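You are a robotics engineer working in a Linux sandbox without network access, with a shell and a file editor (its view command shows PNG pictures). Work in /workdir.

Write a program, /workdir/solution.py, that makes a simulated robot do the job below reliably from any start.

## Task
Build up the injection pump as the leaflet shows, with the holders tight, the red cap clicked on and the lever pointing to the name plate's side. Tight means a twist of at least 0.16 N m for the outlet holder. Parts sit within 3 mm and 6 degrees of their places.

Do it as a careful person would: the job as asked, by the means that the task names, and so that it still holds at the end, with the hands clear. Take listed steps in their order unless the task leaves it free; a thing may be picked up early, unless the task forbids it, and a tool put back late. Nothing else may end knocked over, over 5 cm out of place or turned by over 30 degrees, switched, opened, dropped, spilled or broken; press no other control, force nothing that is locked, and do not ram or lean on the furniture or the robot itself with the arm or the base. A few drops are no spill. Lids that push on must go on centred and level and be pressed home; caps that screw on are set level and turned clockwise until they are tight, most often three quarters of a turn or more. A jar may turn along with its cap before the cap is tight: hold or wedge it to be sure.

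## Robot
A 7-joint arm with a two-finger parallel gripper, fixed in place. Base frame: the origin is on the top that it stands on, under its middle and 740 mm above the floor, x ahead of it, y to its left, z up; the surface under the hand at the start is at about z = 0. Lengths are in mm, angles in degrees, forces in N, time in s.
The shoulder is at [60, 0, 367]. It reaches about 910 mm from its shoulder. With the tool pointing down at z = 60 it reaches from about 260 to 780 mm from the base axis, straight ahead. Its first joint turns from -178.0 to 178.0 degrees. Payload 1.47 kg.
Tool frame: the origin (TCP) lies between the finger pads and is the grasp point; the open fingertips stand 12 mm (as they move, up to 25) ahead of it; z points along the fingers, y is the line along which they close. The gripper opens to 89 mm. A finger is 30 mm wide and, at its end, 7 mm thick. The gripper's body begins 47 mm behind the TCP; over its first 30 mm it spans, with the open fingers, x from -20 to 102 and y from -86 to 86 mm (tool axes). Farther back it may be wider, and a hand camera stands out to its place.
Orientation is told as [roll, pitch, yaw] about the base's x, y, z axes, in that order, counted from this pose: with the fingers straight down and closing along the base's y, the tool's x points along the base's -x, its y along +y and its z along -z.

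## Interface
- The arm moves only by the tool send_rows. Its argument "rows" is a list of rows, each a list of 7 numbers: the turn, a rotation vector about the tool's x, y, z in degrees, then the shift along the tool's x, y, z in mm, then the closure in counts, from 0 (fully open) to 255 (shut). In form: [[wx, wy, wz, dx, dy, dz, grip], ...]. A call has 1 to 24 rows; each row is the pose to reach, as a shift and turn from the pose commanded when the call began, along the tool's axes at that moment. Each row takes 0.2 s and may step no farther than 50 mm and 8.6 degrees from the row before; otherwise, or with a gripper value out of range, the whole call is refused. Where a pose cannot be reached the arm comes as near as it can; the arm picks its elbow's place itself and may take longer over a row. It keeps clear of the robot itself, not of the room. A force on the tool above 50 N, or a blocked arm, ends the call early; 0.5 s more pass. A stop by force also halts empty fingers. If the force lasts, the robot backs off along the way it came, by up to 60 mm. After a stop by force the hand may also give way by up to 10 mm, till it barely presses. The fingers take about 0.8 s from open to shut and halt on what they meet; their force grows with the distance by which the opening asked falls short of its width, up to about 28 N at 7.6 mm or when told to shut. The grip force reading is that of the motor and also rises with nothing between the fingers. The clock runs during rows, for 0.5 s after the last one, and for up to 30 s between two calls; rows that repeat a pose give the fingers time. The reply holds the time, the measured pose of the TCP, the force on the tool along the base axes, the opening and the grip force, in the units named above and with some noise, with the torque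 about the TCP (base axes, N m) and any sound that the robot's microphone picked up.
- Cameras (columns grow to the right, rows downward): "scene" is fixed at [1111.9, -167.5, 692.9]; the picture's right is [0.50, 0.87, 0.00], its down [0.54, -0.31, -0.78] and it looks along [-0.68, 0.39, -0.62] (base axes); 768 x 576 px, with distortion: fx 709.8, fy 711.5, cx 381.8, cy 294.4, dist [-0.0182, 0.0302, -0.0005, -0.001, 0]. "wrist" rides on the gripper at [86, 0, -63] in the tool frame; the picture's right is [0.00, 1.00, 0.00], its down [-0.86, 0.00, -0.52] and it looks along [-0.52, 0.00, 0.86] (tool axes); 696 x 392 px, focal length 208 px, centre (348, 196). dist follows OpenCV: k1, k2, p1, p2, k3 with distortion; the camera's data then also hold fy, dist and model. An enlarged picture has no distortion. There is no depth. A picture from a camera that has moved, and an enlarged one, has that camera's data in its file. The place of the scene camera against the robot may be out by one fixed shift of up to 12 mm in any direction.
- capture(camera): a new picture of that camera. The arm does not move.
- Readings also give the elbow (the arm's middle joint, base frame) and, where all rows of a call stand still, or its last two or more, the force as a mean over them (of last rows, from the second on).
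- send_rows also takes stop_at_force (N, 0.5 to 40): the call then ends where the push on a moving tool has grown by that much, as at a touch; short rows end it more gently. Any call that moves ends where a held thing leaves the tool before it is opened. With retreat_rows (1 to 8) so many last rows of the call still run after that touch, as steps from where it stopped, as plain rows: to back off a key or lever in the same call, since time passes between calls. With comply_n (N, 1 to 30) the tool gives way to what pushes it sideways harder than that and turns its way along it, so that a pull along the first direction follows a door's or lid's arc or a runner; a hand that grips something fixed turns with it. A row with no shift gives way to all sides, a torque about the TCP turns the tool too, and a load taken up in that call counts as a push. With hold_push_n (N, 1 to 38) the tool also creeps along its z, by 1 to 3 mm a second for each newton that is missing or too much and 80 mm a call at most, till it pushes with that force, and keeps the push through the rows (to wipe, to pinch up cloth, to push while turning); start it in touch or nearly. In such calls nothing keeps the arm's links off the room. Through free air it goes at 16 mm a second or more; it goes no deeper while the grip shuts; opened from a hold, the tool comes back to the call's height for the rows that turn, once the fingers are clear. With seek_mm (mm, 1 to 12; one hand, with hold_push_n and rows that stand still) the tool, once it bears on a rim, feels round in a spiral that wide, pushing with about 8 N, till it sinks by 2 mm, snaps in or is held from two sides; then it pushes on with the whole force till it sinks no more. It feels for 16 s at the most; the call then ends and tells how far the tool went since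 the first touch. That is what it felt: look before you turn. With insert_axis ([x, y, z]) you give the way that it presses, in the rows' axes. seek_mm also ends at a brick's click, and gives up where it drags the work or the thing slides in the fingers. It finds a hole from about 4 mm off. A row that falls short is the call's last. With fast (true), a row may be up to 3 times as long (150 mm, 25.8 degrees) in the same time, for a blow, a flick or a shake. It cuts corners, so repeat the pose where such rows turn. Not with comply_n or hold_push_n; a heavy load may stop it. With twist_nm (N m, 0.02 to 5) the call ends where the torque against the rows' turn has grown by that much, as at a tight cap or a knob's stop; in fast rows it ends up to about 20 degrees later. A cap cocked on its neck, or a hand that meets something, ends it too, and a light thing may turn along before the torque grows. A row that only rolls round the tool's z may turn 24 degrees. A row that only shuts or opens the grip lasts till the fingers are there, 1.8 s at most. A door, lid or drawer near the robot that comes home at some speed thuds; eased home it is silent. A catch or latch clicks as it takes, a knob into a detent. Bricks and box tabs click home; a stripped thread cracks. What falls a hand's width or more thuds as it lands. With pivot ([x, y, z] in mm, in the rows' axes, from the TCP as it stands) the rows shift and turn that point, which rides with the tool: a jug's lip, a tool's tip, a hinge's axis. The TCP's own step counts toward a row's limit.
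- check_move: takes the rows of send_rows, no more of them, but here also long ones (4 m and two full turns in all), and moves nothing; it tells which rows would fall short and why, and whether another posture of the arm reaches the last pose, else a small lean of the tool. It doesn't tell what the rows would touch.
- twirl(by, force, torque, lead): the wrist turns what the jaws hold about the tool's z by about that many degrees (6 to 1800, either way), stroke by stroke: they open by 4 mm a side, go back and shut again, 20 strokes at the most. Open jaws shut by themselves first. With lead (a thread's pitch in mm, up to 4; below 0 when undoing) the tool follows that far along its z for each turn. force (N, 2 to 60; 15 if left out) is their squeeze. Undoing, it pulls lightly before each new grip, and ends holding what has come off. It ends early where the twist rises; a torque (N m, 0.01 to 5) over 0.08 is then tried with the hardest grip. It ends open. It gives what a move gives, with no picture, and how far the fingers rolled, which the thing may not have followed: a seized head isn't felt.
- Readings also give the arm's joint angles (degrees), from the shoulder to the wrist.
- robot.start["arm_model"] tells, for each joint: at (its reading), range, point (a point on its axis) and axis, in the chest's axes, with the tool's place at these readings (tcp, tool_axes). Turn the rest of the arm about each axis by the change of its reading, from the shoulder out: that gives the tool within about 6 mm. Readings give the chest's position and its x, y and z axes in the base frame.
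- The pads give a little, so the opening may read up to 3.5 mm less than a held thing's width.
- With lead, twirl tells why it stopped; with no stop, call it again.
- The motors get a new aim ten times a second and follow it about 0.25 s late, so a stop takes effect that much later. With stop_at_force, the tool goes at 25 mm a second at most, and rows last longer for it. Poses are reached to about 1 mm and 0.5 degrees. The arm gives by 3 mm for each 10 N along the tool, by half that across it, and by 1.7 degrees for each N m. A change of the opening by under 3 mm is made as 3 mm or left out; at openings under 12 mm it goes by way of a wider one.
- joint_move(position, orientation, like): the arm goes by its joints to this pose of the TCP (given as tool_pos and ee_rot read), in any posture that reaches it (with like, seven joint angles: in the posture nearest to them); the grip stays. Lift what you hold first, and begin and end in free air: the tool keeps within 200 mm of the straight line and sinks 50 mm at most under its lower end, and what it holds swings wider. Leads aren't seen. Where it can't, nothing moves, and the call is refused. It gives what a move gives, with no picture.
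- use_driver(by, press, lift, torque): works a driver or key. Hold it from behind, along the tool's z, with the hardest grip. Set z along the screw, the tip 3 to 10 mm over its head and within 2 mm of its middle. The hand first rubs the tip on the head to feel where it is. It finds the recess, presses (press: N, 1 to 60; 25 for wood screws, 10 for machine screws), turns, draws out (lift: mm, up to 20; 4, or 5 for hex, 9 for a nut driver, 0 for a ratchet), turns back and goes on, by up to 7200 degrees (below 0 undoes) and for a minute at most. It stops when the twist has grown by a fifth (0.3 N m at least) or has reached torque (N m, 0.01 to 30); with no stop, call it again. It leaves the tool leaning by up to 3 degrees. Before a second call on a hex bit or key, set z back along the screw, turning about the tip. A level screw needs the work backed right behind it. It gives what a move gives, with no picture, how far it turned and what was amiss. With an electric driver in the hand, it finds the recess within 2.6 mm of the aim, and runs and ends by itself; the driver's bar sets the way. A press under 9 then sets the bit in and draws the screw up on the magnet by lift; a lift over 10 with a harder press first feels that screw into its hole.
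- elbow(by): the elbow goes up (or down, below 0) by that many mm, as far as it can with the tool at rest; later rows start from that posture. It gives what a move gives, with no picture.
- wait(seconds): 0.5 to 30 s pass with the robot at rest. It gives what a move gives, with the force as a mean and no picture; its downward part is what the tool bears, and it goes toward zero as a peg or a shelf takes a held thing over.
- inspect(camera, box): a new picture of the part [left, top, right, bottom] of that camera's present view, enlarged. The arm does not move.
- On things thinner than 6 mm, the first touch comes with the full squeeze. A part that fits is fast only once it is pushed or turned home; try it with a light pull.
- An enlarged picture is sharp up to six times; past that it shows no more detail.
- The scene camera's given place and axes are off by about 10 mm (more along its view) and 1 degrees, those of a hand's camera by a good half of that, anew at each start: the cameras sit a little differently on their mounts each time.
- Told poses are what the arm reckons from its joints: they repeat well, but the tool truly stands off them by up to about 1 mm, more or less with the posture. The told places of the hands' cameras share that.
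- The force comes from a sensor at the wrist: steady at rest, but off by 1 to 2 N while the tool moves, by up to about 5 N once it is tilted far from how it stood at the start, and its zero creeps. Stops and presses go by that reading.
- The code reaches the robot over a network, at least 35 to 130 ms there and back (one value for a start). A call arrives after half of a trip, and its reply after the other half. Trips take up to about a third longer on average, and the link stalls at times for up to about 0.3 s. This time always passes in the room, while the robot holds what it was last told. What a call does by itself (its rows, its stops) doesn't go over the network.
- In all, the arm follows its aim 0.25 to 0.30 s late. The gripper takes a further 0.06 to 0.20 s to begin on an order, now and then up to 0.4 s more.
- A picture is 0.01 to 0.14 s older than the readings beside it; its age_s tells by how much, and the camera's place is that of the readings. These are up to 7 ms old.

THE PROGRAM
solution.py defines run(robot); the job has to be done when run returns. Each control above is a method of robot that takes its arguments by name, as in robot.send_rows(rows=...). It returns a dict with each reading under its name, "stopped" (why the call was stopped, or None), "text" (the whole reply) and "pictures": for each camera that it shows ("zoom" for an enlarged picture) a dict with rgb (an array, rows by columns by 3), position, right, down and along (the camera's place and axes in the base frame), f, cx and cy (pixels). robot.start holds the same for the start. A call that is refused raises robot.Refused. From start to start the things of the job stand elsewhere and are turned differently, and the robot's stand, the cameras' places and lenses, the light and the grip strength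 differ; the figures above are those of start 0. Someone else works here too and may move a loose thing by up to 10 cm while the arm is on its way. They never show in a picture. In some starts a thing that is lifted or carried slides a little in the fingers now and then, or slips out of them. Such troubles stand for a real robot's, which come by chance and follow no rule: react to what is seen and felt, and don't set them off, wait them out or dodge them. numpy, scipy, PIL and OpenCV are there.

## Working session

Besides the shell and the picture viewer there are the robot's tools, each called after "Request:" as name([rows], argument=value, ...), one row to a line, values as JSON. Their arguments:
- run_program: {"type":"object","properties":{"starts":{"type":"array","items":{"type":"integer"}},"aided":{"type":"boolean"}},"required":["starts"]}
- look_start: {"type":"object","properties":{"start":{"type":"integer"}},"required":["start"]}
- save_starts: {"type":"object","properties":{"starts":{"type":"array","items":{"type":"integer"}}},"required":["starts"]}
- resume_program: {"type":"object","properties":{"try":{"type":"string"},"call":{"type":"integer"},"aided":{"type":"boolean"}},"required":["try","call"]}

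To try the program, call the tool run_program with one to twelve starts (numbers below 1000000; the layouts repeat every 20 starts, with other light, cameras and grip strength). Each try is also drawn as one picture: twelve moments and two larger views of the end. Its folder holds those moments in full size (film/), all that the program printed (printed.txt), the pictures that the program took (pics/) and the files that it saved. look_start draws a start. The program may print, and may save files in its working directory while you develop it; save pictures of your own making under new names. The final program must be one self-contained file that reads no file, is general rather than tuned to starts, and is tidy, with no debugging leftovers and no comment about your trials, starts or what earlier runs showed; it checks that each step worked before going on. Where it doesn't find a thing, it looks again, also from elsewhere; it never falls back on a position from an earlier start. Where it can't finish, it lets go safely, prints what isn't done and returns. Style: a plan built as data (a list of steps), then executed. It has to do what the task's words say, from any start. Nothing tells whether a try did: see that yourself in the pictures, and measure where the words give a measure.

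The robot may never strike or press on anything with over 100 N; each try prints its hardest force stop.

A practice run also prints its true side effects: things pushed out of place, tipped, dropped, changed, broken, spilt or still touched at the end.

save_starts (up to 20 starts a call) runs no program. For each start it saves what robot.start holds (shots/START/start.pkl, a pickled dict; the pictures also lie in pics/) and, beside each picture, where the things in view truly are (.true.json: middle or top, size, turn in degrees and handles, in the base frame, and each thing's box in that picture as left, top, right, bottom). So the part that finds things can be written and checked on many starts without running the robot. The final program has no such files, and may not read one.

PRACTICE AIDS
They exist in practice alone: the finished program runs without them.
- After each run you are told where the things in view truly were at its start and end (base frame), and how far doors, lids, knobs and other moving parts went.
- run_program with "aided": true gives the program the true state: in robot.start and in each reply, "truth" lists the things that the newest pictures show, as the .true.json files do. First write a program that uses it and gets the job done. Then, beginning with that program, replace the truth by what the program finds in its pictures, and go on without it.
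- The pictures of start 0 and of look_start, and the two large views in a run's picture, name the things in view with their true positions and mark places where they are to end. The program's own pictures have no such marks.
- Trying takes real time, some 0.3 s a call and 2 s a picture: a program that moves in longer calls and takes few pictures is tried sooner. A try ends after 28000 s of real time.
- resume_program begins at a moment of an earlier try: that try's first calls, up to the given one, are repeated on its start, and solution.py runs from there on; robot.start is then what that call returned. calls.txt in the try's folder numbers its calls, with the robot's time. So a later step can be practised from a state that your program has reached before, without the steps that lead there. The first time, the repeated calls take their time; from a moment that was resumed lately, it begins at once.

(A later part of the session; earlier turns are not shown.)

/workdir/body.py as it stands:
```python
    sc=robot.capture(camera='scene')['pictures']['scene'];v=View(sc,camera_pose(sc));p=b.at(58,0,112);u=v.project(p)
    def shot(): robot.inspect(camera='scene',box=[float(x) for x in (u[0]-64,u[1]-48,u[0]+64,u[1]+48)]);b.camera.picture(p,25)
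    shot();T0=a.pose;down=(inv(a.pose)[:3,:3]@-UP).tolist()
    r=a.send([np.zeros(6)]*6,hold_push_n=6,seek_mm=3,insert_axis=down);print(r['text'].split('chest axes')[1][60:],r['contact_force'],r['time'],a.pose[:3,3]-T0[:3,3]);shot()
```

```bash
cd /workdir; cat src/g_bench.py src/h_grips.py
```

```text
# --------------------------------------------- what is where on the bench

UNKNOWN_ROOM = Thing(Shape(Box((-1200, 1200), (-1200, 1200), (0, 270))), np.eye(4))
SURVEY_SPOTS = grid([-170, 15, 200, 385], [-270, -80, 110], [20])[[0, 1, 2, 5, 4, 3, 6, 7, 8, 11, 10, 9]]


def spun(shape, pose, degrees):
    return about_middle(shape, pose, [turn("z", value) for value in degrees])


class Bench:
    """Finds the things on the bench and keeps track of them."""

    def __init__(self, robot):
        self.arm = Arm(robot, self.obstacles)
        self.camera = Camera(self.arm)
        self.scenery = [UNKNOWN_ROOM]
        self.pump = self.block = None
        self.loose, self.fitted = [], {}

    def obstacles(self, but=None):
        things = [STAND, *self.scenery, self.pump, self.block, *self.loose, *self.fitted.values()]
        return [thing for thing in things if thing and thing is not but]

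    def covers(self, but=None):
        """What may stand in front of a thing in a picture."""
        carried = [Thing(fingers(self.arm.width), np.eye(4)), self.arm.held]
        return ([thing for thing in self.obstacles(but) if thing is not UNKNOWN_ROOM]
                + [replace(thing, pose=self.arm.pose @ thing.pose) for thing in carried if thing and thing is not but])

    def at(self, *place):
        """A point given in the pump's axes."""
        return self.pump.pose[:3] @ (*place, 1)

    def spot_pump(self):
        """The pump's rough pose."""
        picture = self.arm.robot.capture(camera="scene")["pictures"]["scene"]
        for spot in green_spots(View(picture, camera_pose(picture))):
            self.camera.face(spot, 340)
            view, pose = self.camera.picture(spot, 260), shift(*spot[:2])
            for spins, reach in ((range(0, 360, 5), 110), (range(-9, 10, 3), 30), (range(-4, 5, 2), 12)):
                score, pose = search(view, PUMP, spun(PUMP, pose, spins), reach, 3.0)
            if score > 0.35:
                return pose
        raise Trouble("the pump is nowhere to be seen")

    def sight_pump(self, pose, rough):
        """The share of the pump's edges that were found from here, and its pose as it appears."""
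        if rough:
            view = self.camera.picture(Thing(PUMP, pose).middle, 170)
            _, pose = search(view, PUMP, [pose], 40, 2.5)
            ray = unit(view.eye - Thing(PUMP_MARKS, pose).middle)
            guesses = [search(view, PUMP_MARKS, spun(PUMP, moved(pose, step * ray), range(-3, 4)), 8, 1.0)[1]
                       for step in range(-28, 29, 4)]
            _, pose = best_of(refine([view], PUMP, guess, (5, 5, 5, 0.4, 0.4, 1), reaches=(3, 2.5, 2, 1.5))
                              for guess in guesses)
        places = carry(pose, np.array([(-85, 0, 88), (29, 0, 102), (128, 0, 78)], float))
        views = [self.camera.picture(place, 44) for place in places]
        guesses = [search(views[1], PUMP_MARKS, [moved(pose, rise * UP)], 4, 0.5)[1] for rise in (-3, 0, 3)]
        return best_of(refine(views, PUMP, guess, (3, 3, 5, 1, 1, 1)) for guess in guesses + [pose])

    def find_pump(self):
        """Finds the pump, and from several views of it also how the wrist camera sits on its mount."""
        pose, sights, tried = self.spot_pump(), [], []
        for slant in (0, 0, 30, 30, 30, 0, 15, 30, 15, 0):
            self.camera.face(carry(pose, np.array([(8.0, 0, 85)]))[0], 300 + 2 * slant, unlike=tried, slants=(slant, 15))
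            tried.append(self.arm.pose)
            share, seen = self.sight_pump(pose, rough=len(sights) < 2)
            note("pump %.2f" % share)  #DBG
            if share > 0.6:
                sights.append((share, self.arm.pose, inv(self.arm.pose @ self.camera.mount) @ seen))
                pose, disagreement = self.camera.calibrate(*list(zip(*sights))[1:])
                if disagreement > 0.45:
                    sights.pop(np.argmin([sight[0] for sight in sights]))
                elif len(sights) == 5:
                    self.pump = Thing(PUMP, pose)
                    return
        raise Trouble("the pump could not be measured")

    def find_leaflet(self):
        for away in (520, 450, 600):
            middle = self.at(30, 230, 135)
            self.camera.face(middle, away, slants=(38, 25), side=-self.pump.pose[:3, 1])
            view = self.camera.picture(middle, 0.63 * away)
            feet = [self.pump.pose @ shift(x, y) @ SHEET_LEAN for x, y in grid(range(-50, 111, 40), range(90, 211, 30))]
            _, pose = best_of(search(view, SHEET, spun(SHEET, foot, range(-14, 15, 2)), 25, 4.0) for foot in feet)
            score, pose = search(view, SHEET, spun(SHEET, pose, range(-2, 3)), 12, 3.0)
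            note("leaflet %.2f" % score)  #DBG
            if score > 0.7:
                return Thing(SHEET_AND_PROP, pose)
        raise Trouble("the leaflet is nowhere to be seen")

    def find_block(self):
        """Finds the block and the valves and springs that still stand on it."""
        for x, y in ((300, -25), (300, -170), (330, 110), (120, -200)):
            pose = self.pump.pose @ shift(x, y)
            self.camera.face(pose[:3, 3], 420, [STAND])
            view = self.camera.picture(pose[:3, 3], 230)
            for spins, reach in ((range(0, 360, 4), 140), ((-3, -1.5, 0, 1.5, 3, 177, 178.5, 180, 181.5, 183), 15)):
                score, pose = search(view, BLOCK, spun(BLOCK, pose, spins), reach, 2.0, WOOD)
            view = self.camera.picture(Thing(BLOCK, pose).middle, 125)
            share, pose = refine([view], BLOCK, pose, (4, 4, 0.1, 0.05, 0.05, 2), reaches=(4, 2.5, 1.5, 1))
            note("block %.2f %.2f" % (score, share))  #DBG
            if score > 0.7 and share > 0.5:
                self.block = Thing(BLOCK, pose)
                stock = [Thing(kind.shape, pose @ place, kind) for kind, place in STATIONS]
                self.loose += [part for part in stock if evidence(view, part, self.covers()).edges > 0.3]
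                return
        raise Trouble("the parts block is nowhere to be seen")

    def guesses(self, view, pixel, kind):
        """The poses in which a part at rest on the bench best explains the picture round a pixel, and their odds."""
        for number, (tilt, height) in enumerate(kind.rests):
            pose = shift(z=height) @ turn("y", tilt)
            middle = Thing(kind.shape, pose).middle
            pose = moved(pose, view.onto(pixel, middle) - middle)
            turns = not (kind.round and tilt % 180 == 0)
            for spins, reach, cell in ((range(0, 360, 15), kind.shape.radius, 1.5), (range(-9, 10, 3), 4, 0.8)):
                poses = spun(kind.shape, pose, spins if turns else [0])
                score, pose = search(view, kind.shape, poses, reach, cell, kind.tint)
                if score < 0.45:
                    break
            else:
                yield pose, 0.6 if number else 1.0

    def identify(self, view, point):
        """The part that best explains what shows at a point, if there is one."""
        best, best_weight, covers = None, 0, self.covers()
        near = view.colours((point + grid(np.arange(-20, 21), np.arange(-20, 21), [0]))[None])
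        for kind in KINDS:
            if (likeness(near, kind.tint) > 0.5).mean() < 0.02:
                continue
            for guess, odds in self.guesses(view, view.project(point), kind):
                _, pose = refine([view], kind.shape, guess, (2, 2, 0.3, 0.5, 0.5, 4), covers, reaches=(2, 1.5, 1))
                part = Thing(kind.shape, pose, kind)
                seen = evidence(view, part, covers)
                gaps = distance(covers, carry(pose, kind.shape.surface()))
                clear = gaps.min() > -2.2 and np.mean(gaps < 1) < 0.15
                weight = odds * (seen.edges - 0.38) * seen.length * np.sqrt(seen.colour)
                LOG.append((point, part, seen, clear, weight))  #DBG
                if clear and seen.shown > 0.5 and seen.colour > 0.25 and weight > best_weight:
                    best, best_weight = part, weight
        return best

    def measure(self, part):
        """Corrects a loose part's pose from close by; tells whether it is still there."""
        view, covers = self.camera.picture(part.middle, part.shape.radius + 10), self.covers(but=part)
        changes = twist(grid(steps_to(4, 0.6), steps_to(4, 0.6), [0], [0], [0], steps_to(4, 2)))
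        guess = likeliest(view, part.shape, about_middle(part.shape, part.pose, changes), covers)
        share, pose = refine([view], part.shape, guess, (1, 1, 0.5, 0.5, 0.5, 2), covers)
        note("measure %.2f" % share, between(part.pose, pose))  #DBG
        if share > 0.45:
            part.pose = pose
        return share > 0.45

    def measure_load(self):
        """Corrects the pose of the held part in the hand, where it may have slid or swung between the pads."""
        arm = self.arm
        view = self.camera.picture(carry(arm.pose, arm.held.middle[None])[0], arm.held.shape.radius + 12)
        shape, pose, covers = arm.held.shape, arm.pose @ arm.held.pose, self.covers(but=arm.held)
        fits = []
        for slide, swing in ((3, 4), (14, 40)):
            changes = twist(grid(steps_to(slide, 0.8), [0], steps_to(slide, 0.8), [0], steps_to(swing, 4), [0]))
            guess = likeliest(view, shape, about_middle(shape, pose, changes, arm.pose), covers)
            fits.append(refine([view], shape, guess, (1.5, 0.5, 1.5, 1, 3, 1), covers, arm.pose))
            if fits[-1][0] > 0.7:
                break
        share, pose = best_of(fits)
        note("load", np.array([fit[0] for fit in fits]), between(arm.pose @ arm.held.pose, pose))  #DBG
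        if share > 0.35:
            arm.held.pose = inv(arm.pose) @ pose

    def pump_from_here(self, place):
        """The pump's pose as it is seen round a place on it, which takes out the arm's error in this posture."""
        parts = [Placed(piece, inv(self.pump.pose) @ part.pose) for part in self.fitted.values()
                 for piece in part.shape.pieces]
        others = [thing for thing in self.covers(but=self.pump) if thing not in self.fitted.values()]
        view = self.camera.picture(place, 70)
        share, pose = refine([view], Shape(*PUMP.pieces, *parts), self.pump.pose, (1, 1, 0.7, 0.05, 0.05, 0.1), others)
        note("pump %.2f" % share, between(self.pump.pose, pose))  #DBG
        return pose if share > 0.4 else self.pump.pose

    def free_spots(self):
        """Places on the bench with room round them, those that are handy for the arm first."""
        spots = carry(self.pump.pose, grid(range(-160, 361, 20), range(-340, 61, 20), [0]))
        room = distance(self.obstacles(), spots + 5 * UP, far=130)
        costs = np.where(room > 65, abs(norm(spots[:, :2], axis=1) - 480) / 3 - room, np.inf)
        while np.isfinite(costs.min()):
            spot = spots[costs.argmin()]
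            costs[norm(spots - spot, axis=1) < 120] = np.inf
            yield spot

    def scan(self, view, spot, radius):
        """Brings the list of loose parts up to date from a picture of the bench round a spot."""
        for part in [part for part in self.loose if norm((part.middle - spot)[:2]) < radius]:
            covers = self.covers(but=part)
            _, pose = refine([view], part.shape, part.pose, (1, 1, 0.5, 0.5, 0.5, 2), covers, reaches=(2, 1.5, 1))
            seen = evidence(view, replace(part, pose=pose), covers)
            if seen.shown > 0.6 and seen.edges < 0.25:
                self.loose.remove(part)
        ticks = np.arange(-radius, radius, 0.8)
        places = (spot * (1, 1, 0) + grid(ticks, ticks, [10])).reshape(len(ticks), -1, 3)
        plan = view.colours(places)
        unexplained = norm(edge_directions(plan - cv2.GaussianBlur(plan, (0, 0), 3)), axis=-1) > 0.6
        below = carry(inv(self.pump.pose), view.onto(view.project(places), np.zeros(3)))
        unexplained &= (BENCH_TOP.distance(below - 15 * UP) < -4) & view.shows(places, border=14)
        explained = self.covers()
        for _ in range(12):
            unexplained &= cv2.dilate(view.colours(places, view.silhouettes(explained)), np.ones((11, 11))) == 0
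            _, amount, _, (column, row) = cv2.minMaxLoc(cv2.GaussianBlur(unexplained.astype(np.float32), (0, 0), 10))
            if amount < 0.05:
                break
            part = self.identify(view, places[row, column])
            explained = [part] if part else []
            self.loose += explained
            unexplained &= norm(places - places[row, column], axis=-1) > 16

    def look_around(self, spot, away=420, radius=135):
        self.camera.face(spot, away, [STAND])
        self.scan(self.camera.picture(spot, radius), spot, radius)

    def examine(self, part):
        """Looks at a part on the bench from close by, to be sure of what it is and how it lies."""
        self.camera.face(part.middle, 250, self.obstacles(but=part), slants=(30, 45, 17, 0))
        self.loose.remove(part)
        found = self.identify(self.camera.picture(part.middle, 60), part.middle)
        note("examine", part.kind.name, part.middle.round(), "%.0f" % angle(part.pose[:3, 2], UP), "->", found and (found.kind.name, "%.0f" % angle(found.pose[:3, 2], UP), (found.middle - part.middle).round(1)))  #DBG
        self.loose += [found] if found else []

    def survey(self):
        """Forgets the loose things and finds them anew."""
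        scenery, self.scenery = self.scenery, self.scenery + [UNKNOWN_ROOM]
        self.loose, self.block = [], None
        try:
            self.find_block()
            stock = len(self.loose)
            for spot in carry(self.pump.pose, SURVEY_SPOTS):
                self.look_around(spot)
        finally:
            self.scenery = scenery
        for part in self.loose[stock:][::-1]:
            self.examine(part)

    def explore(self):
        self.find_pump()
        self.camera.balance(carry(self.pump.pose, grid(range(-100, 150, 5), range(-170, -65, 5), [0]))[None])
        self.scenery = [self.find_leaflet(), Thing(NEIGHBOUR, self.pump.pose)]
        self.survey()


# ------------------------------------------------------ choosing the grips

LIFT = 70.0           # the hand comes down on a part, and leaves with it, over this height
LEAST_GAP = 1.2


@dataclass
class Hold:
    """A way to hold a part: the tool's pose in the part's axes."""
    cost: float
    tool: np.ndarray
    width: float


def pad_places(band, tilt):
    """Poses of the tool in the band's axes, with the pads further and less far over the band."""
    tip, facing = fingertip(band.width), turn("y", tilt) @ FINGERS_DOWN
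    corners = carry(facing, grid((-PAD_HALF_WIDTH, PAD_HALF_WIDTH), [0], (tip - PAD_LENGTH, tip)))
    side = 1 if facing[0, 2] > -1e-6 else -1
    for past, low in grid((3.5, 5, 7, 10, 15, 20, 26), (-9, -6, -4, -1, 2, 4, 6, 10, 16)):
        yield moved(facing, (side * (past - (side * corners[:, 0]).max()), 0, band.span[0] + low - corners[:, 2].min()))


@lru_cache(maxsize=None)
def holds(kind):
    """The holds in which the pads bear on a band and nothing else touches the part, the firmest first."""
    found = []
    for band in kind.bands:
        tip, jaws = fingertip(band.width), hand(band.width)
        axis = grid([0], [0], np.arange(*band.span, 0.5))
        for tilt in band.tilts:
            for place in pad_places(band, tilt):
                x, _, z = carry(inv(place), axis).T
                touching = (abs(x) < PAD_HALF_WIDTH - 1) & (z < tip - 1) & (z > tip - PAD_LENGTH + 3)
                contact = 0.5 * touching.sum()
                if contact < (15 if kind.heavy else min(5, np.ptp(band.span) - 1)):
                    continue
                for spin in band.spins:
                    tool = band.frame @ turn("z", spin) @ place
                    body = carry(inv(tool), kind.shape.surface(3.0))
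                    gaps = jaws.distance(body, far=5)
                    if gaps.min() > -0.3 and (gaps[body[:, 2] < tip - PAD_LENGTH] > 2).all():
                        cost = ((60 if kind.heavy else 12) / contact + abs(x[touching].mean()) / 25
                                + angle(tool[:3, 2], -UP) / 60 + (tip - z[touching].mean()) / 60)
                        found.append(Hold(cost, tool, band.width))
    return sorted(found, key=lambda hold: hold.cost)


def way_up(tools):
    """The steepest way up along which the pads slide past what is between them."""
    across = tools[..., :3, 1]
    return unit(UP - across * across[..., 2:])


@dataclass
class Approach:
    """A working pose of the tool, and the posture in which the arm comes down to it."""
    cost: float
    tool: np.ndarray
    posture: np.ndarray
    opening: float
    rise: float

    @property
    def above(self):
        return moved(self.tool, self.rise * way_up(self.tool))


class Planner:
    """Finds how a part can be taken so that it can also be put where it is wanted."""

    def __init__(self, bench):
        self.bench, self.arm = bench, bench.arm
        self.failed = []

    def gaps(self, tools, width, opening, rise, obstacles):
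        """For each working pose, the hand's gaps above the bench and from things at several heights over it."""
        corners = np.vstack([Shape(piece).corners for size in (width, opening) for piece in hand(size).pieces])
        gaps = [np.where((tools[:, 2, 2] < 0.1) & (way_up(tools)[:, 2] > 0.7), carry(tools, corners)[..., 2].min(1), 0)]
        for height, size in ((0, opening), (0, width), (12, opening), (25, opening), (45, opening), (rise, opening)):
            live = np.min(gaps, 0) > LEAST_GAP
            gaps.append(np.zeros(len(tools)))
            if live.any():
                gaps[-1][live] = self.arm.room(moved(tools[live], height * way_up(tools[live])), size, obstacles)
        return np.array(gaps)

    def approaches(self, tools, extra, width, rise, part=None):
        """For each row of a table of working poses, the best approach to one of them, or None."""
        flat, obstacles = tools.reshape(-1, 4, 4), self.bench.obstacles(but=part)
        costs, openings = np.full(len(flat), np.inf), np.zeros(len(flat))
        for slack, price in ((11, 0), (5, 1)):
            rated = np.flatnonzero(np.repeat(costs.reshape(tools.shape[:2]).min(1) > 2.5, tools.shape[1]))
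            if len(rated):
                gaps = self.gaps(flat[rated], width, round(width + slack), rise, obstacles)
                cost = price + (1.2 / np.maximum(gaps, 0.1)).sum(0) + angle(flat[rated, :3, 2], -UP) / 120
                better = (gaps.min(0) > LEAST_GAP) & (cost < costs[rated])
                costs[rated[better]], openings[rated[better]] = cost[better], round(width + slack)
        costs += np.broadcast_to(extra, tools.shape[:2]).ravel()
        for other in self.failed:
            costs[(norm(flat[:, :3, 3] - other[:3, 3], axis=1) < 25) & (norm(flat - other, axis=1)[:, :3].max(1) < 0.2)] += 5
        live, postures = np.flatnonzero(np.isfinite(costs)), np.zeros((len(flat), 7))
        if len(live):
            postures[live], efforts = self.arm.postures_for(moved(flat[live], rise * way_up(flat[live])), [flat[live]])
            costs[live] += efforts / 500
        best = costs.reshape(tools.shape[:2]).argmin(1) + tools.shape[1] * np.arange(len(tools))
        return [Approach(costs[at], flat[at], postures[at], openings[at], rise) if np.isfinite(costs[at]) else None
                for at in best]

    def deliveries(self, kind, tools, width, goal, part=None):
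        """For each pose of the tool in the part's axes, the best approach that takes the part to the goal."""
        places = [(moved(pose @ spin, drop * UP), drop / 8) for pose in goal.poses for spin in kind.turns
                  for drop in goal.drops]
        poses, extra = map(np.array, zip(*places))
        return self.approaches(poses @ tools[:, None], extra, width, goal.rise, part)

    def pickup(self, part, goal, without=None):
        """The cheapest approach to a part from which it can be taken to the goal, and the width gripped."""
        kind, without, best, better_than = part.kind, without or part, None, np.inf
        for width in {band.width for band in kind.bands}:
            listed, batch = [hold for hold in holds(kind) if hold.width == width], 8 if kind.round else 60
            for first in range(0, len(listed), batch):
                if listed[first].cost + 2 > better_than:
                    break
                tools = np.array([hold.tool for hold in listed[first:first + batch]])
                picks = self.approaches(part.pose @ kind.turns @ tools[:, None], 0, width, LIFT, without)
                live = [at for at, pick in enumerate(picks) if pick]
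                for at, put in zip(live, self.deliveries(kind, tools[live], width, goal, without) if live else []):
                    cost = listed[first + at].cost + picks[at].cost + (put.cost if put else np.inf)
                    if cost < better_than:
                        best, better_than = (replace(picks[at], cost=cost), width), cost
        return best


@dataclass
class Goal:
    """Poses for a part, any of which will do; it may be let go from the heights in drops."""
    poses: list
    drops: tuple = (0,)
    rise: float = LIFT
```

```bash
cd /workdir; cat src/i_fitter.py; cat dbg.py rec.py res.py
```

```text
# ---------------------------------------------------------- doing the job

class Handler:
    """Takes parts and puts them down."""

    def __init__(self, bench):
        self.bench, self.arm, self.camera = bench, bench.arm, bench.camera
        self.planner = Planner(bench)
        self.held_width = None

    def reach(self, approach):
        """Takes the tool to the place above a working pose."""
        if not self.arm.travel(approach.above, approach.posture):
            self.planner.failed.append(approach.tool)
            raise Trouble("no way leads there")

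    def descend(self, tool):
        """Brings the empty hand down to a working pose, and gives up at a touch."""
        start = self.arm.pose
        for height, stride in ((8, 10), (0, 2)):
            goal = moved(tool, height * way_up(tool))
            if self.arm.line(goal, stride, stop_at_force=10) and norm(between(self.arm.pose, tool)[:3]) > 2.5:
                self.planner.failed.append(tool)
                self.arm.line(start)
                raise Trouble("the hand met something on its way down")
            if not self.arm.reading["stopped"]:
                self.arm.trim(goal)

    def leave(self, opening, rise):
        """Lets go and draws the hand up."""
        self.arm.held = None
        self.arm.grip(opening)
        self.arm.line(moved(self.arm.pose, rise * way_up(self.arm.pose)), 10)

    def check_grip(self):
        if not -4.5 < self.arm.reading["grip_width"] - self.held_width < 2:
            raise Trouble("the part is not in the hand")

    def take(self, part, approach, width):
        """Takes a part; tells whether it did, which it does not where things have moved."""
        bench, hold = self.bench, inv(part.pose) @ approach.tool
        self.arm.grip(approach.opening)
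        self.reach(approach)
        if not bench.measure(part):
            bench.loose.remove(part)
            bench.look_around(part.middle, radius=150)
            return False
        tool = part.pose @ hold
        if self.planner.gaps(tool[None], width, approach.opening, LIFT, bench.obstacles(but=part)).min() < 0.6:
            return False
        self.descend(tool)
        self.arm.grip(0)
        bench.loose.remove(part)
        self.arm.held, self.held_width = replace(part, pose=inv(self.arm.pose) @ part.pose), width
        self.arm.held.pose = moved(self.arm.held.pose, (0, (inv(hold) - self.arm.held.pose)[1, 3], 0))
        note("grip", width, self.arm.reading["grip_width"], between(self.arm.pose, tool))  #DBG
        self.check_grip()
        self.arm.line(moved(self.arm.pose, LIFT * way_up(tool)), 8)
        self.check_grip()
        return True

    def bring(self, goal):
        """Carries the held part to above the goal; gives the approach and the pose that it will give the part."""
        arm = self.arm
        for _ in range(4):
            planned = arm.held.pose
            approach, = self.planner.deliveries(arm.held.kind, inv(planned)[None], self.held_width, goal)
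            if not approach:
                break
            note("bring %.1f tilt %.0f" % (approach.cost, angle(approach.tool[:3, 2], -UP)), approach.posture.round())  #DBG
            if not arm.travel(approach.above, approach.posture):
                self.planner.failed.append(approach.tool)
                continue
            self.check_grip()
            self.bench.measure_load()
            aim = approach.tool @ planned
            tool = aim @ inv(arm.held.pose)
            gaps = self.planner.gaps(tool[None], self.held_width, approach.opening, goal.rise, self.bench.obstacles())
            if gaps.min() > 0.5 and norm(between(tool, approach.tool)[3:]) < 12:
                return approach, aim
        raise Trouble("the part cannot be put in place as it is held")

    def lower(self, aim, start, force=8.0):
        """Lowers the held part toward a pose, gently from the height start; gives the height that is left."""
        tool = aim @ inv(self.arm.held.pose)
        if not self.arm.line(moved(tool, start * UP), 8, stop_at_force=force):
            self.arm.trim(moved(tool, start * UP))
            self.arm.line(tool, 2, stop_at_force=force, comply_n=2)
        self.check_grip()
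        note("lower", (self.arm.reading["stopped"] or "")[:30], self.arm.pose[:3, 3] - tool[:3, 3], self.arm.reading["contact_force"])  #DBG
        return self.arm.pose[2, 3] - tool[2, 3]

    def set_down(self, goal):
        """Puts the held part on the bench."""
        approach, aim = self.bring(goal)
        self.lower(aim, 8, force=5)
        part = replace(self.arm.held, pose=aim)
        self.leave(approach.opening, approach.rise)
        self.bench.loose.append(part)

    def resting_poses(self, kind):
        """Poses for a part on free spots of the bench, each way of lying or standing in turn."""
        spots = list(self.bench.free_spots())[:2]
        for tilt, height in kind.rests[:1] + [rest for rest in kind.rests[1:] if 45 < rest[0] < 135]:
            pose = shift(z=height) @ turn("y", tilt)
            spins = range(0, 360 if tilt % 180 or not kind.round else 1, 45)
            for spot in spots:
                yield from spun(kind.shape, moved(pose, (spot - Thing(kind.shape, pose).middle) * (1, 1, 0)), spins)

    def plan_relay(self, part, goal):
        """A place on the bench to which a part can be taken, and from which it can go on to the goal."""
        for pose in self.resting_poses(part.kind):
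            stop = Goal([pose])
            pickup = self.planner.pickup(part, stop)
            if pickup and self.planner.pickup(replace(part, pose=pose), goal, without=part):
                return part, pickup, stop

    def plan_clearing(self, part):
        """A way to take a neighbour of the part out of its way."""
        for other in sorted(self.bench.loose, key=lambda other: norm(other.middle - part.middle)):
            if other is not part and norm(other.middle - part.middle) < 130 and other.middle[2] < 35:
                stop = Goal(list(self.resting_poses(other.kind))[:8])
                pickup = stop.poses and self.planner.pickup(other, stop)
                if pickup:
                    return other, pickup, stop

    def plan_move(self, kind, goal):
        """The next part to move, how to take it and where it goes: to the goal if that can be."""
        parts = [part for part in self.bench.loose if part.kind is kind]
        parts.sort(key=lambda part: abs(norm(part.middle[:2]) - 480))
        if not parts:
            raise Trouble(f"no {kind.name} is to be seen")
        for part in parts:
            pickup = self.planner.pickup(part, goal)
            if pickup:
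                return part, pickup, goal
        for part in parts:
            move = self.plan_relay(part, goal) or self.plan_clearing(part)
            if move:
                return move
        raise Trouble(f"the {kind.name} cannot be gripped where it is")

    def fetch(self, kind, goal):
        """Ends with a part of this kind in the hand, held so that it can be taken to the goal."""
        for _ in range(7):
            part, pickup, stop = self.plan_move(kind, goal)
            note("take", part.kind.name, part.middle.round(), "direct" if stop is goal else "RELAY", "cost %.1f tilt %.0f/%.0f w%.0f" % (pickup[0].cost, angle(pickup[0].tool[:3, 2], -UP), angle(pickup[0].tool[:3, 2], -part.pose[:3, 2]), pickup[1]))  #DBG
            if self.take(part, *pickup):
                if stop is goal:
                    return
                self.set_down(stop)
        raise Trouble(f"the {kind.name} could not be taken")

    def free_hand(self):
        """Leaves the hand empty and above the bench, with any part that it held put down."""
        held = self.arm.held
        if held and abs(self.arm.reading["grip_width"] - self.held_width) < 4.5:
            poses = list(self.resting_poses(held.kind))
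            self.set_down(Goal(poses[::max(1, len(poses) // 12)], (0, 6)))
        elif held:
            self.leave(self.arm.width + 6, 40)


class Fitter(Handler):
    """Carries out the steps of the plan."""
    HOLDER_TORQUE = 0.25
    ATTEMPTS = 3

    def __init__(self, bench):
        super().__init__(bench)
        self.done = set()

    def insert(self, step, goal):
        """Sets the held part into its seat and lets go of it."""
        kind, bench = step.kind, self.bench
        seat = bench.pump.pose @ step.seat
        for _ in range(4):
            approach, aim = self.bring(goal)
            drop = aim[2, 3] - seat[2, 3]
            aim = bench.pump_from_here(seat[:3, 3] + kind.entry * UP) @ inv(bench.pump.pose) @ aim
            if self.lower(aim, kind.entry + 4 - drop) + drop < kind.drop + 2.5:
                return self.leave(approach.opening, max(approach.rise, 60))
            self.arm.line(approach.above, 8)
        raise Trouble(f"the {kind.name} does not go in")

    def height_in_seat(self, step):
        """How high the step's part stands above its seat, as seen from here; None if it is not there."""
        kind, bench = step.kind, self.bench
        seat = bench.pump_from_here((bench.pump.pose @ step.seat)[:3, 3] + kind.entry * UP) @ step.seat
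        view = self.camera.picture(seat[:3, 3] + (kind.shape.high[2] - 8) * UP, 32)
        covers = bench.covers(but=bench.fitted.get(step))
        heights = np.r_[0, np.arange(-10 if kind.heavy else -3, min(kind.entry, 18), 0.5)]
        guess = likeliest(view, kind.shape, np.array([moved(seat, height * UP) for height in heights]), covers)
        share, pose = refine([view], kind.shape, guess, (0.5, 0.5, 1, 1.5, 1.5, 2), covers)
        off = between(seat, pose)
        note("seated %.2f" % share, off)  #DBG
        if share > 0.45 and norm(off[:2]) < 2.5 and norm(off[3:]) < 5:
            return off[2]

    def work_on_top(self, step, depth, width):
        """Takes the tool above a part in its seat, pointing down; gives the approach that puts the fingertips at a depth."""
        top = self.bench.pump.pose @ step.seat @ shift(z=step.kind.shape.high[2] - depth + fingertip(width))
        tools = np.array([top @ turn("z", spin) @ FINGERS_DOWN for spin in range(0, 360, 30)])
        approach, = self.planner.approaches(tools[None], 0, width, 45, self.bench.fitted[step])
        if not approach:
            raise Trouble(f"the top of the {step.kind.name} is out of reach")
        self.reach(approach)
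        return approach

    def press(self, step, height, force):
        """Pushes a part home with the shut fingertips."""
        self.arm.grip(0)
        approach = self.work_on_top(step, -height, 0)
        tool = self.bench.pump_from_here(approach.tool[:3, 3]) @ inv(self.bench.pump.pose) @ approach.tool
        self.descend(moved(tool, 4 * UP))
        self.arm.line(moved(tool, -(height + 0.35 * force) * UP), 1, stop_at_force=force)
        note("press", self.arm.pose[:3, 3] - tool[:3, 3], self.arm.reading["contact_force"], self.arm.reading["text"].split("chest axes")[1][60:].replace("\n", " | "))  #DBG
        self.arm.line(moved(tool, 55 * UP), 10)
        self.arm.grip(50)
        self.note_seat(step)

    def tighten(self, step, height):
        """Screws a holder down by its hexagon."""
        self.arm.grip(44)
        approach = self.work_on_top(step, 32 - height, 33)
        self.descend(self.bench.pump_from_here(approach.tool[:3, 3]) @ inv(self.bench.pump.pose) @ approach.tool)
        for _ in range(3):
            reply = self.arm.call("twirl", by=1800, force=25, torque=self.HOLDER_TORQUE, lead=1.5)
            note("twirl", reply["stopped"], reply["fingers rolled"], reply["strokes"], reply["torque"])  #DBG
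            if reply["stopped"]:
                break
        self.leave(44, 70)
        self.note_seat(step)
        if "torque" not in (reply["stopped"] or ""):
            raise Trouble("the holder does not get tight")

    def place(self, step):
        kind, seat = step.kind, self.bench.pump.pose @ step.seat
        goal = Goal([seat], sorted({0, kind.drop / 2, kind.drop}), kind.entry + 22)
        self.fetch(kind, goal)
        self.insert(step, goal)
        self.note_seat(step)

    def note_seat(self, step):
        """Books the step's part as fitted, at the height where it is seen, or as missing."""
        height = self.height_in_seat(step)
        if height is None:
            self.bench.fitted.pop(step, None)
            self.done.discard(step)
        else:
            self.bench.fitted[step] = Thing(step.kind.shape, self.bench.pump.pose @ step.seat @ shift(z=height), step.kind)

    def height(self, step):
        if step not in self.bench.fitted:
            raise Trouble(f"the {step.kind.name} is not in its seat")
        return (inv(self.bench.pump.pose @ step.seat) @ self.bench.fitted[step].pose)[2, 3]

    def carry_out(self, step):
        if step not in self.bench.fitted:
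            self.place(step)
        if step.finish == "tighten":
            self.tighten(step, self.height(step))
        elif step.finish == "press" or self.height(step) > 1.5:
            self.press(step, self.height(step), 40 if step.finish == "press" else 20)
        if self.height(step) > (-5 if step.finish == "tighten" else 1.5):
            raise Trouble(f"the {step.kind.name} is not home")
        self.done.add(step)

    def review(self):
        """Looks the pump over: is the topmost part in each place still there, or the next one there already?"""
        bench = self.bench
        for place in {tuple(step.seat[:2, 3]) for step in PLAN}:
            stack = [step for step in PLAN if tuple(step.seat[:2, 3]) == place]
            count = sum(step in bench.fitted for step in stack)
            spot = bench.at(*place, stack[max(count - 1, 0)].seat[2, 3] + 30)
            self.camera.face(spot, 230, slants=(34, 48, 17), side=-bench.pump.pose[:3, 1])
            for step in stack[:count + 1][::-1]:
                self.note_seat(step)
                if step in bench.fitted:
                    break

    def recover(self, step):
        """After a trouble: frees the hand and finds out anew where things are."""
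        where = self.arm.pose[:3, 3] * (1, 1, 0)
        self.free_hand()
        self.review()
        self.bench.look_around(where)
        if len(self.bench.loose) + len(self.bench.fitted) != len(PLAN):
            self.bench.survey()

    def work(self):
        """Carries out the steps in their order; one that goes wrong is tried again."""
        troubles, troubled = dict.fromkeys(PLAN, 0), False
        while len(self.done) < len(PLAN):
            step = next(step for step in PLAN if step not in self.done)
            note("==", step.name, "t=%.0f" % self.arm.reading["time"])  #DBG
            snap(self)  #DBG
            try:
                if troubled:
                    self.recover(step)
                else:
                    self.carry_out(step)
                troubled = False
            except Trouble as trouble:
                print(f"{step.name}: {trouble}")
                note("TROUBLE", trouble)  #DBG
                troubles[step] += 1
                troubled = True
                if troubles[step] == self.ATTEMPTS:
                    return
LOG=[]
NOTE={'f':None,'robot':None}
def note(*a):
    r=NOTE['robot'];line=('%4d '%r.n if r else '')+' '.join(map(str,a))
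    if NOTE['f']: NOTE['f'].write(line+'\n');NOTE['f'].flush()
    else: print(line)
def snap(f):
    import pickle
    b=f.bench;r=NOTE['robot']
    if r is None: return
    pickle.dump(dict(mount=b.camera.mount,gains=b.camera.gains,pump=b.pump.pose,block=b.block.pose if b.block else None,sheet=b.scenery[0].pose,loose=[(KINDS.index(p.kind),p.pose) for p in b.loose],
      fitted=[(PLAN.index(s),t.pose) for s,t in b.fitted.items()],done=[PLAN.index(s) for s in f.done],opening=f.arm.opening),open('state%d.pkl'%r.n,'wb'))
def revive(robot,first,d):
    now=robot.start;first['pictures']['wrist']['rgb']=np.zeros((392,696,3),np.uint8);robot.start=first
    robot=Recorder(robot);NOTE.update(f=open('log.txt','w'),robot=robot)
    b=Bench(robot);b.arm.reading=robot.wait(seconds=.5);b.pump=Thing(PUMP,d['pump']);b.block=Thing(BLOCK,d['block']);b.camera.mount=d['mount'];b.camera.gains=d['gains']
    b.scenery=[Thing(SHEET_AND_PROP,d['sheet']),Thing(NEIGHBOUR,d['pump'])];b.loose=[Thing(KINDS[k].shape,p,KINDS[k]) for k,p in d['loose']]
    b.fitted={PLAN[i]:Thing(PLAN[i].kind.shape,p,PLAN[i].kind) for i,p in d.get('fitted',[])};b.arm.opening=d.get('opening',0)
    f=Fitter(b);f.done={PLAN[i] for i in d.get('done',[])};_pk.dump(d,open('bench.pkl','wb'));return f

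import pickle as _pk, time as _tm
class Recorder:
    def __init__(s,robot):
        s.r=robot; s.start=robot.start; s.Refused=robot.Refused; s.f=open('record.pkl','wb'); s.n=0; s.put('start',{},robot.start)
    def put(s,name,k,r):
        if isinstance(r,dict):
            r=dict(r); r['pictures']={c:dict(p,rgb=cv2.imencode('.png',p['rgb'])[1]) for c,p in (r.get('pictures') or {}).items()}
        _pk.dump((name,k,r),s.f); s.f.flush()
    def __getattr__(s,name):
        def f(**k):
            pass
            try: r=getattr(s.r,name)(**k)
            except s.Refused as e: s.put(name,k,str(e)); raise
            s.n+=1; s.put(name,k,r); return r
        return f
np.set_printoptions(precision=2,suppress=True,linewidth=170)
"""python res.py RUN STATEFILE [body.py] -> builds solution.py that resumes with that state"""
import pickle,sys,os,glob
run,st=sys.argv[1:3];first=pickle.load(open('runs/%s/record.pkl'%run,'rb'))[2]
first={k:v for k,v in first.items() if k!='text'};first['pictures']={'wrist':{k:v for k,v in first['pictures']['wrist'].items() if k!='rgb'}}
d=pickle.load(open('runs/%s/%s.pkl'%(run,st),'rb'))
body=open(sys.argv[3]).read() if len(sys.argv)>3 else "    f.work();print('done',len(f.done))\n"
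open('exp2.py','w').write('def run(robot):\n    f=revive(robot,*_pk.loads(%r));b=f.bench;a=f.arm;robot=a.robot\n'%pickle.dumps((first,d))+body)
os.system('sh build.sh exp2.py')
```

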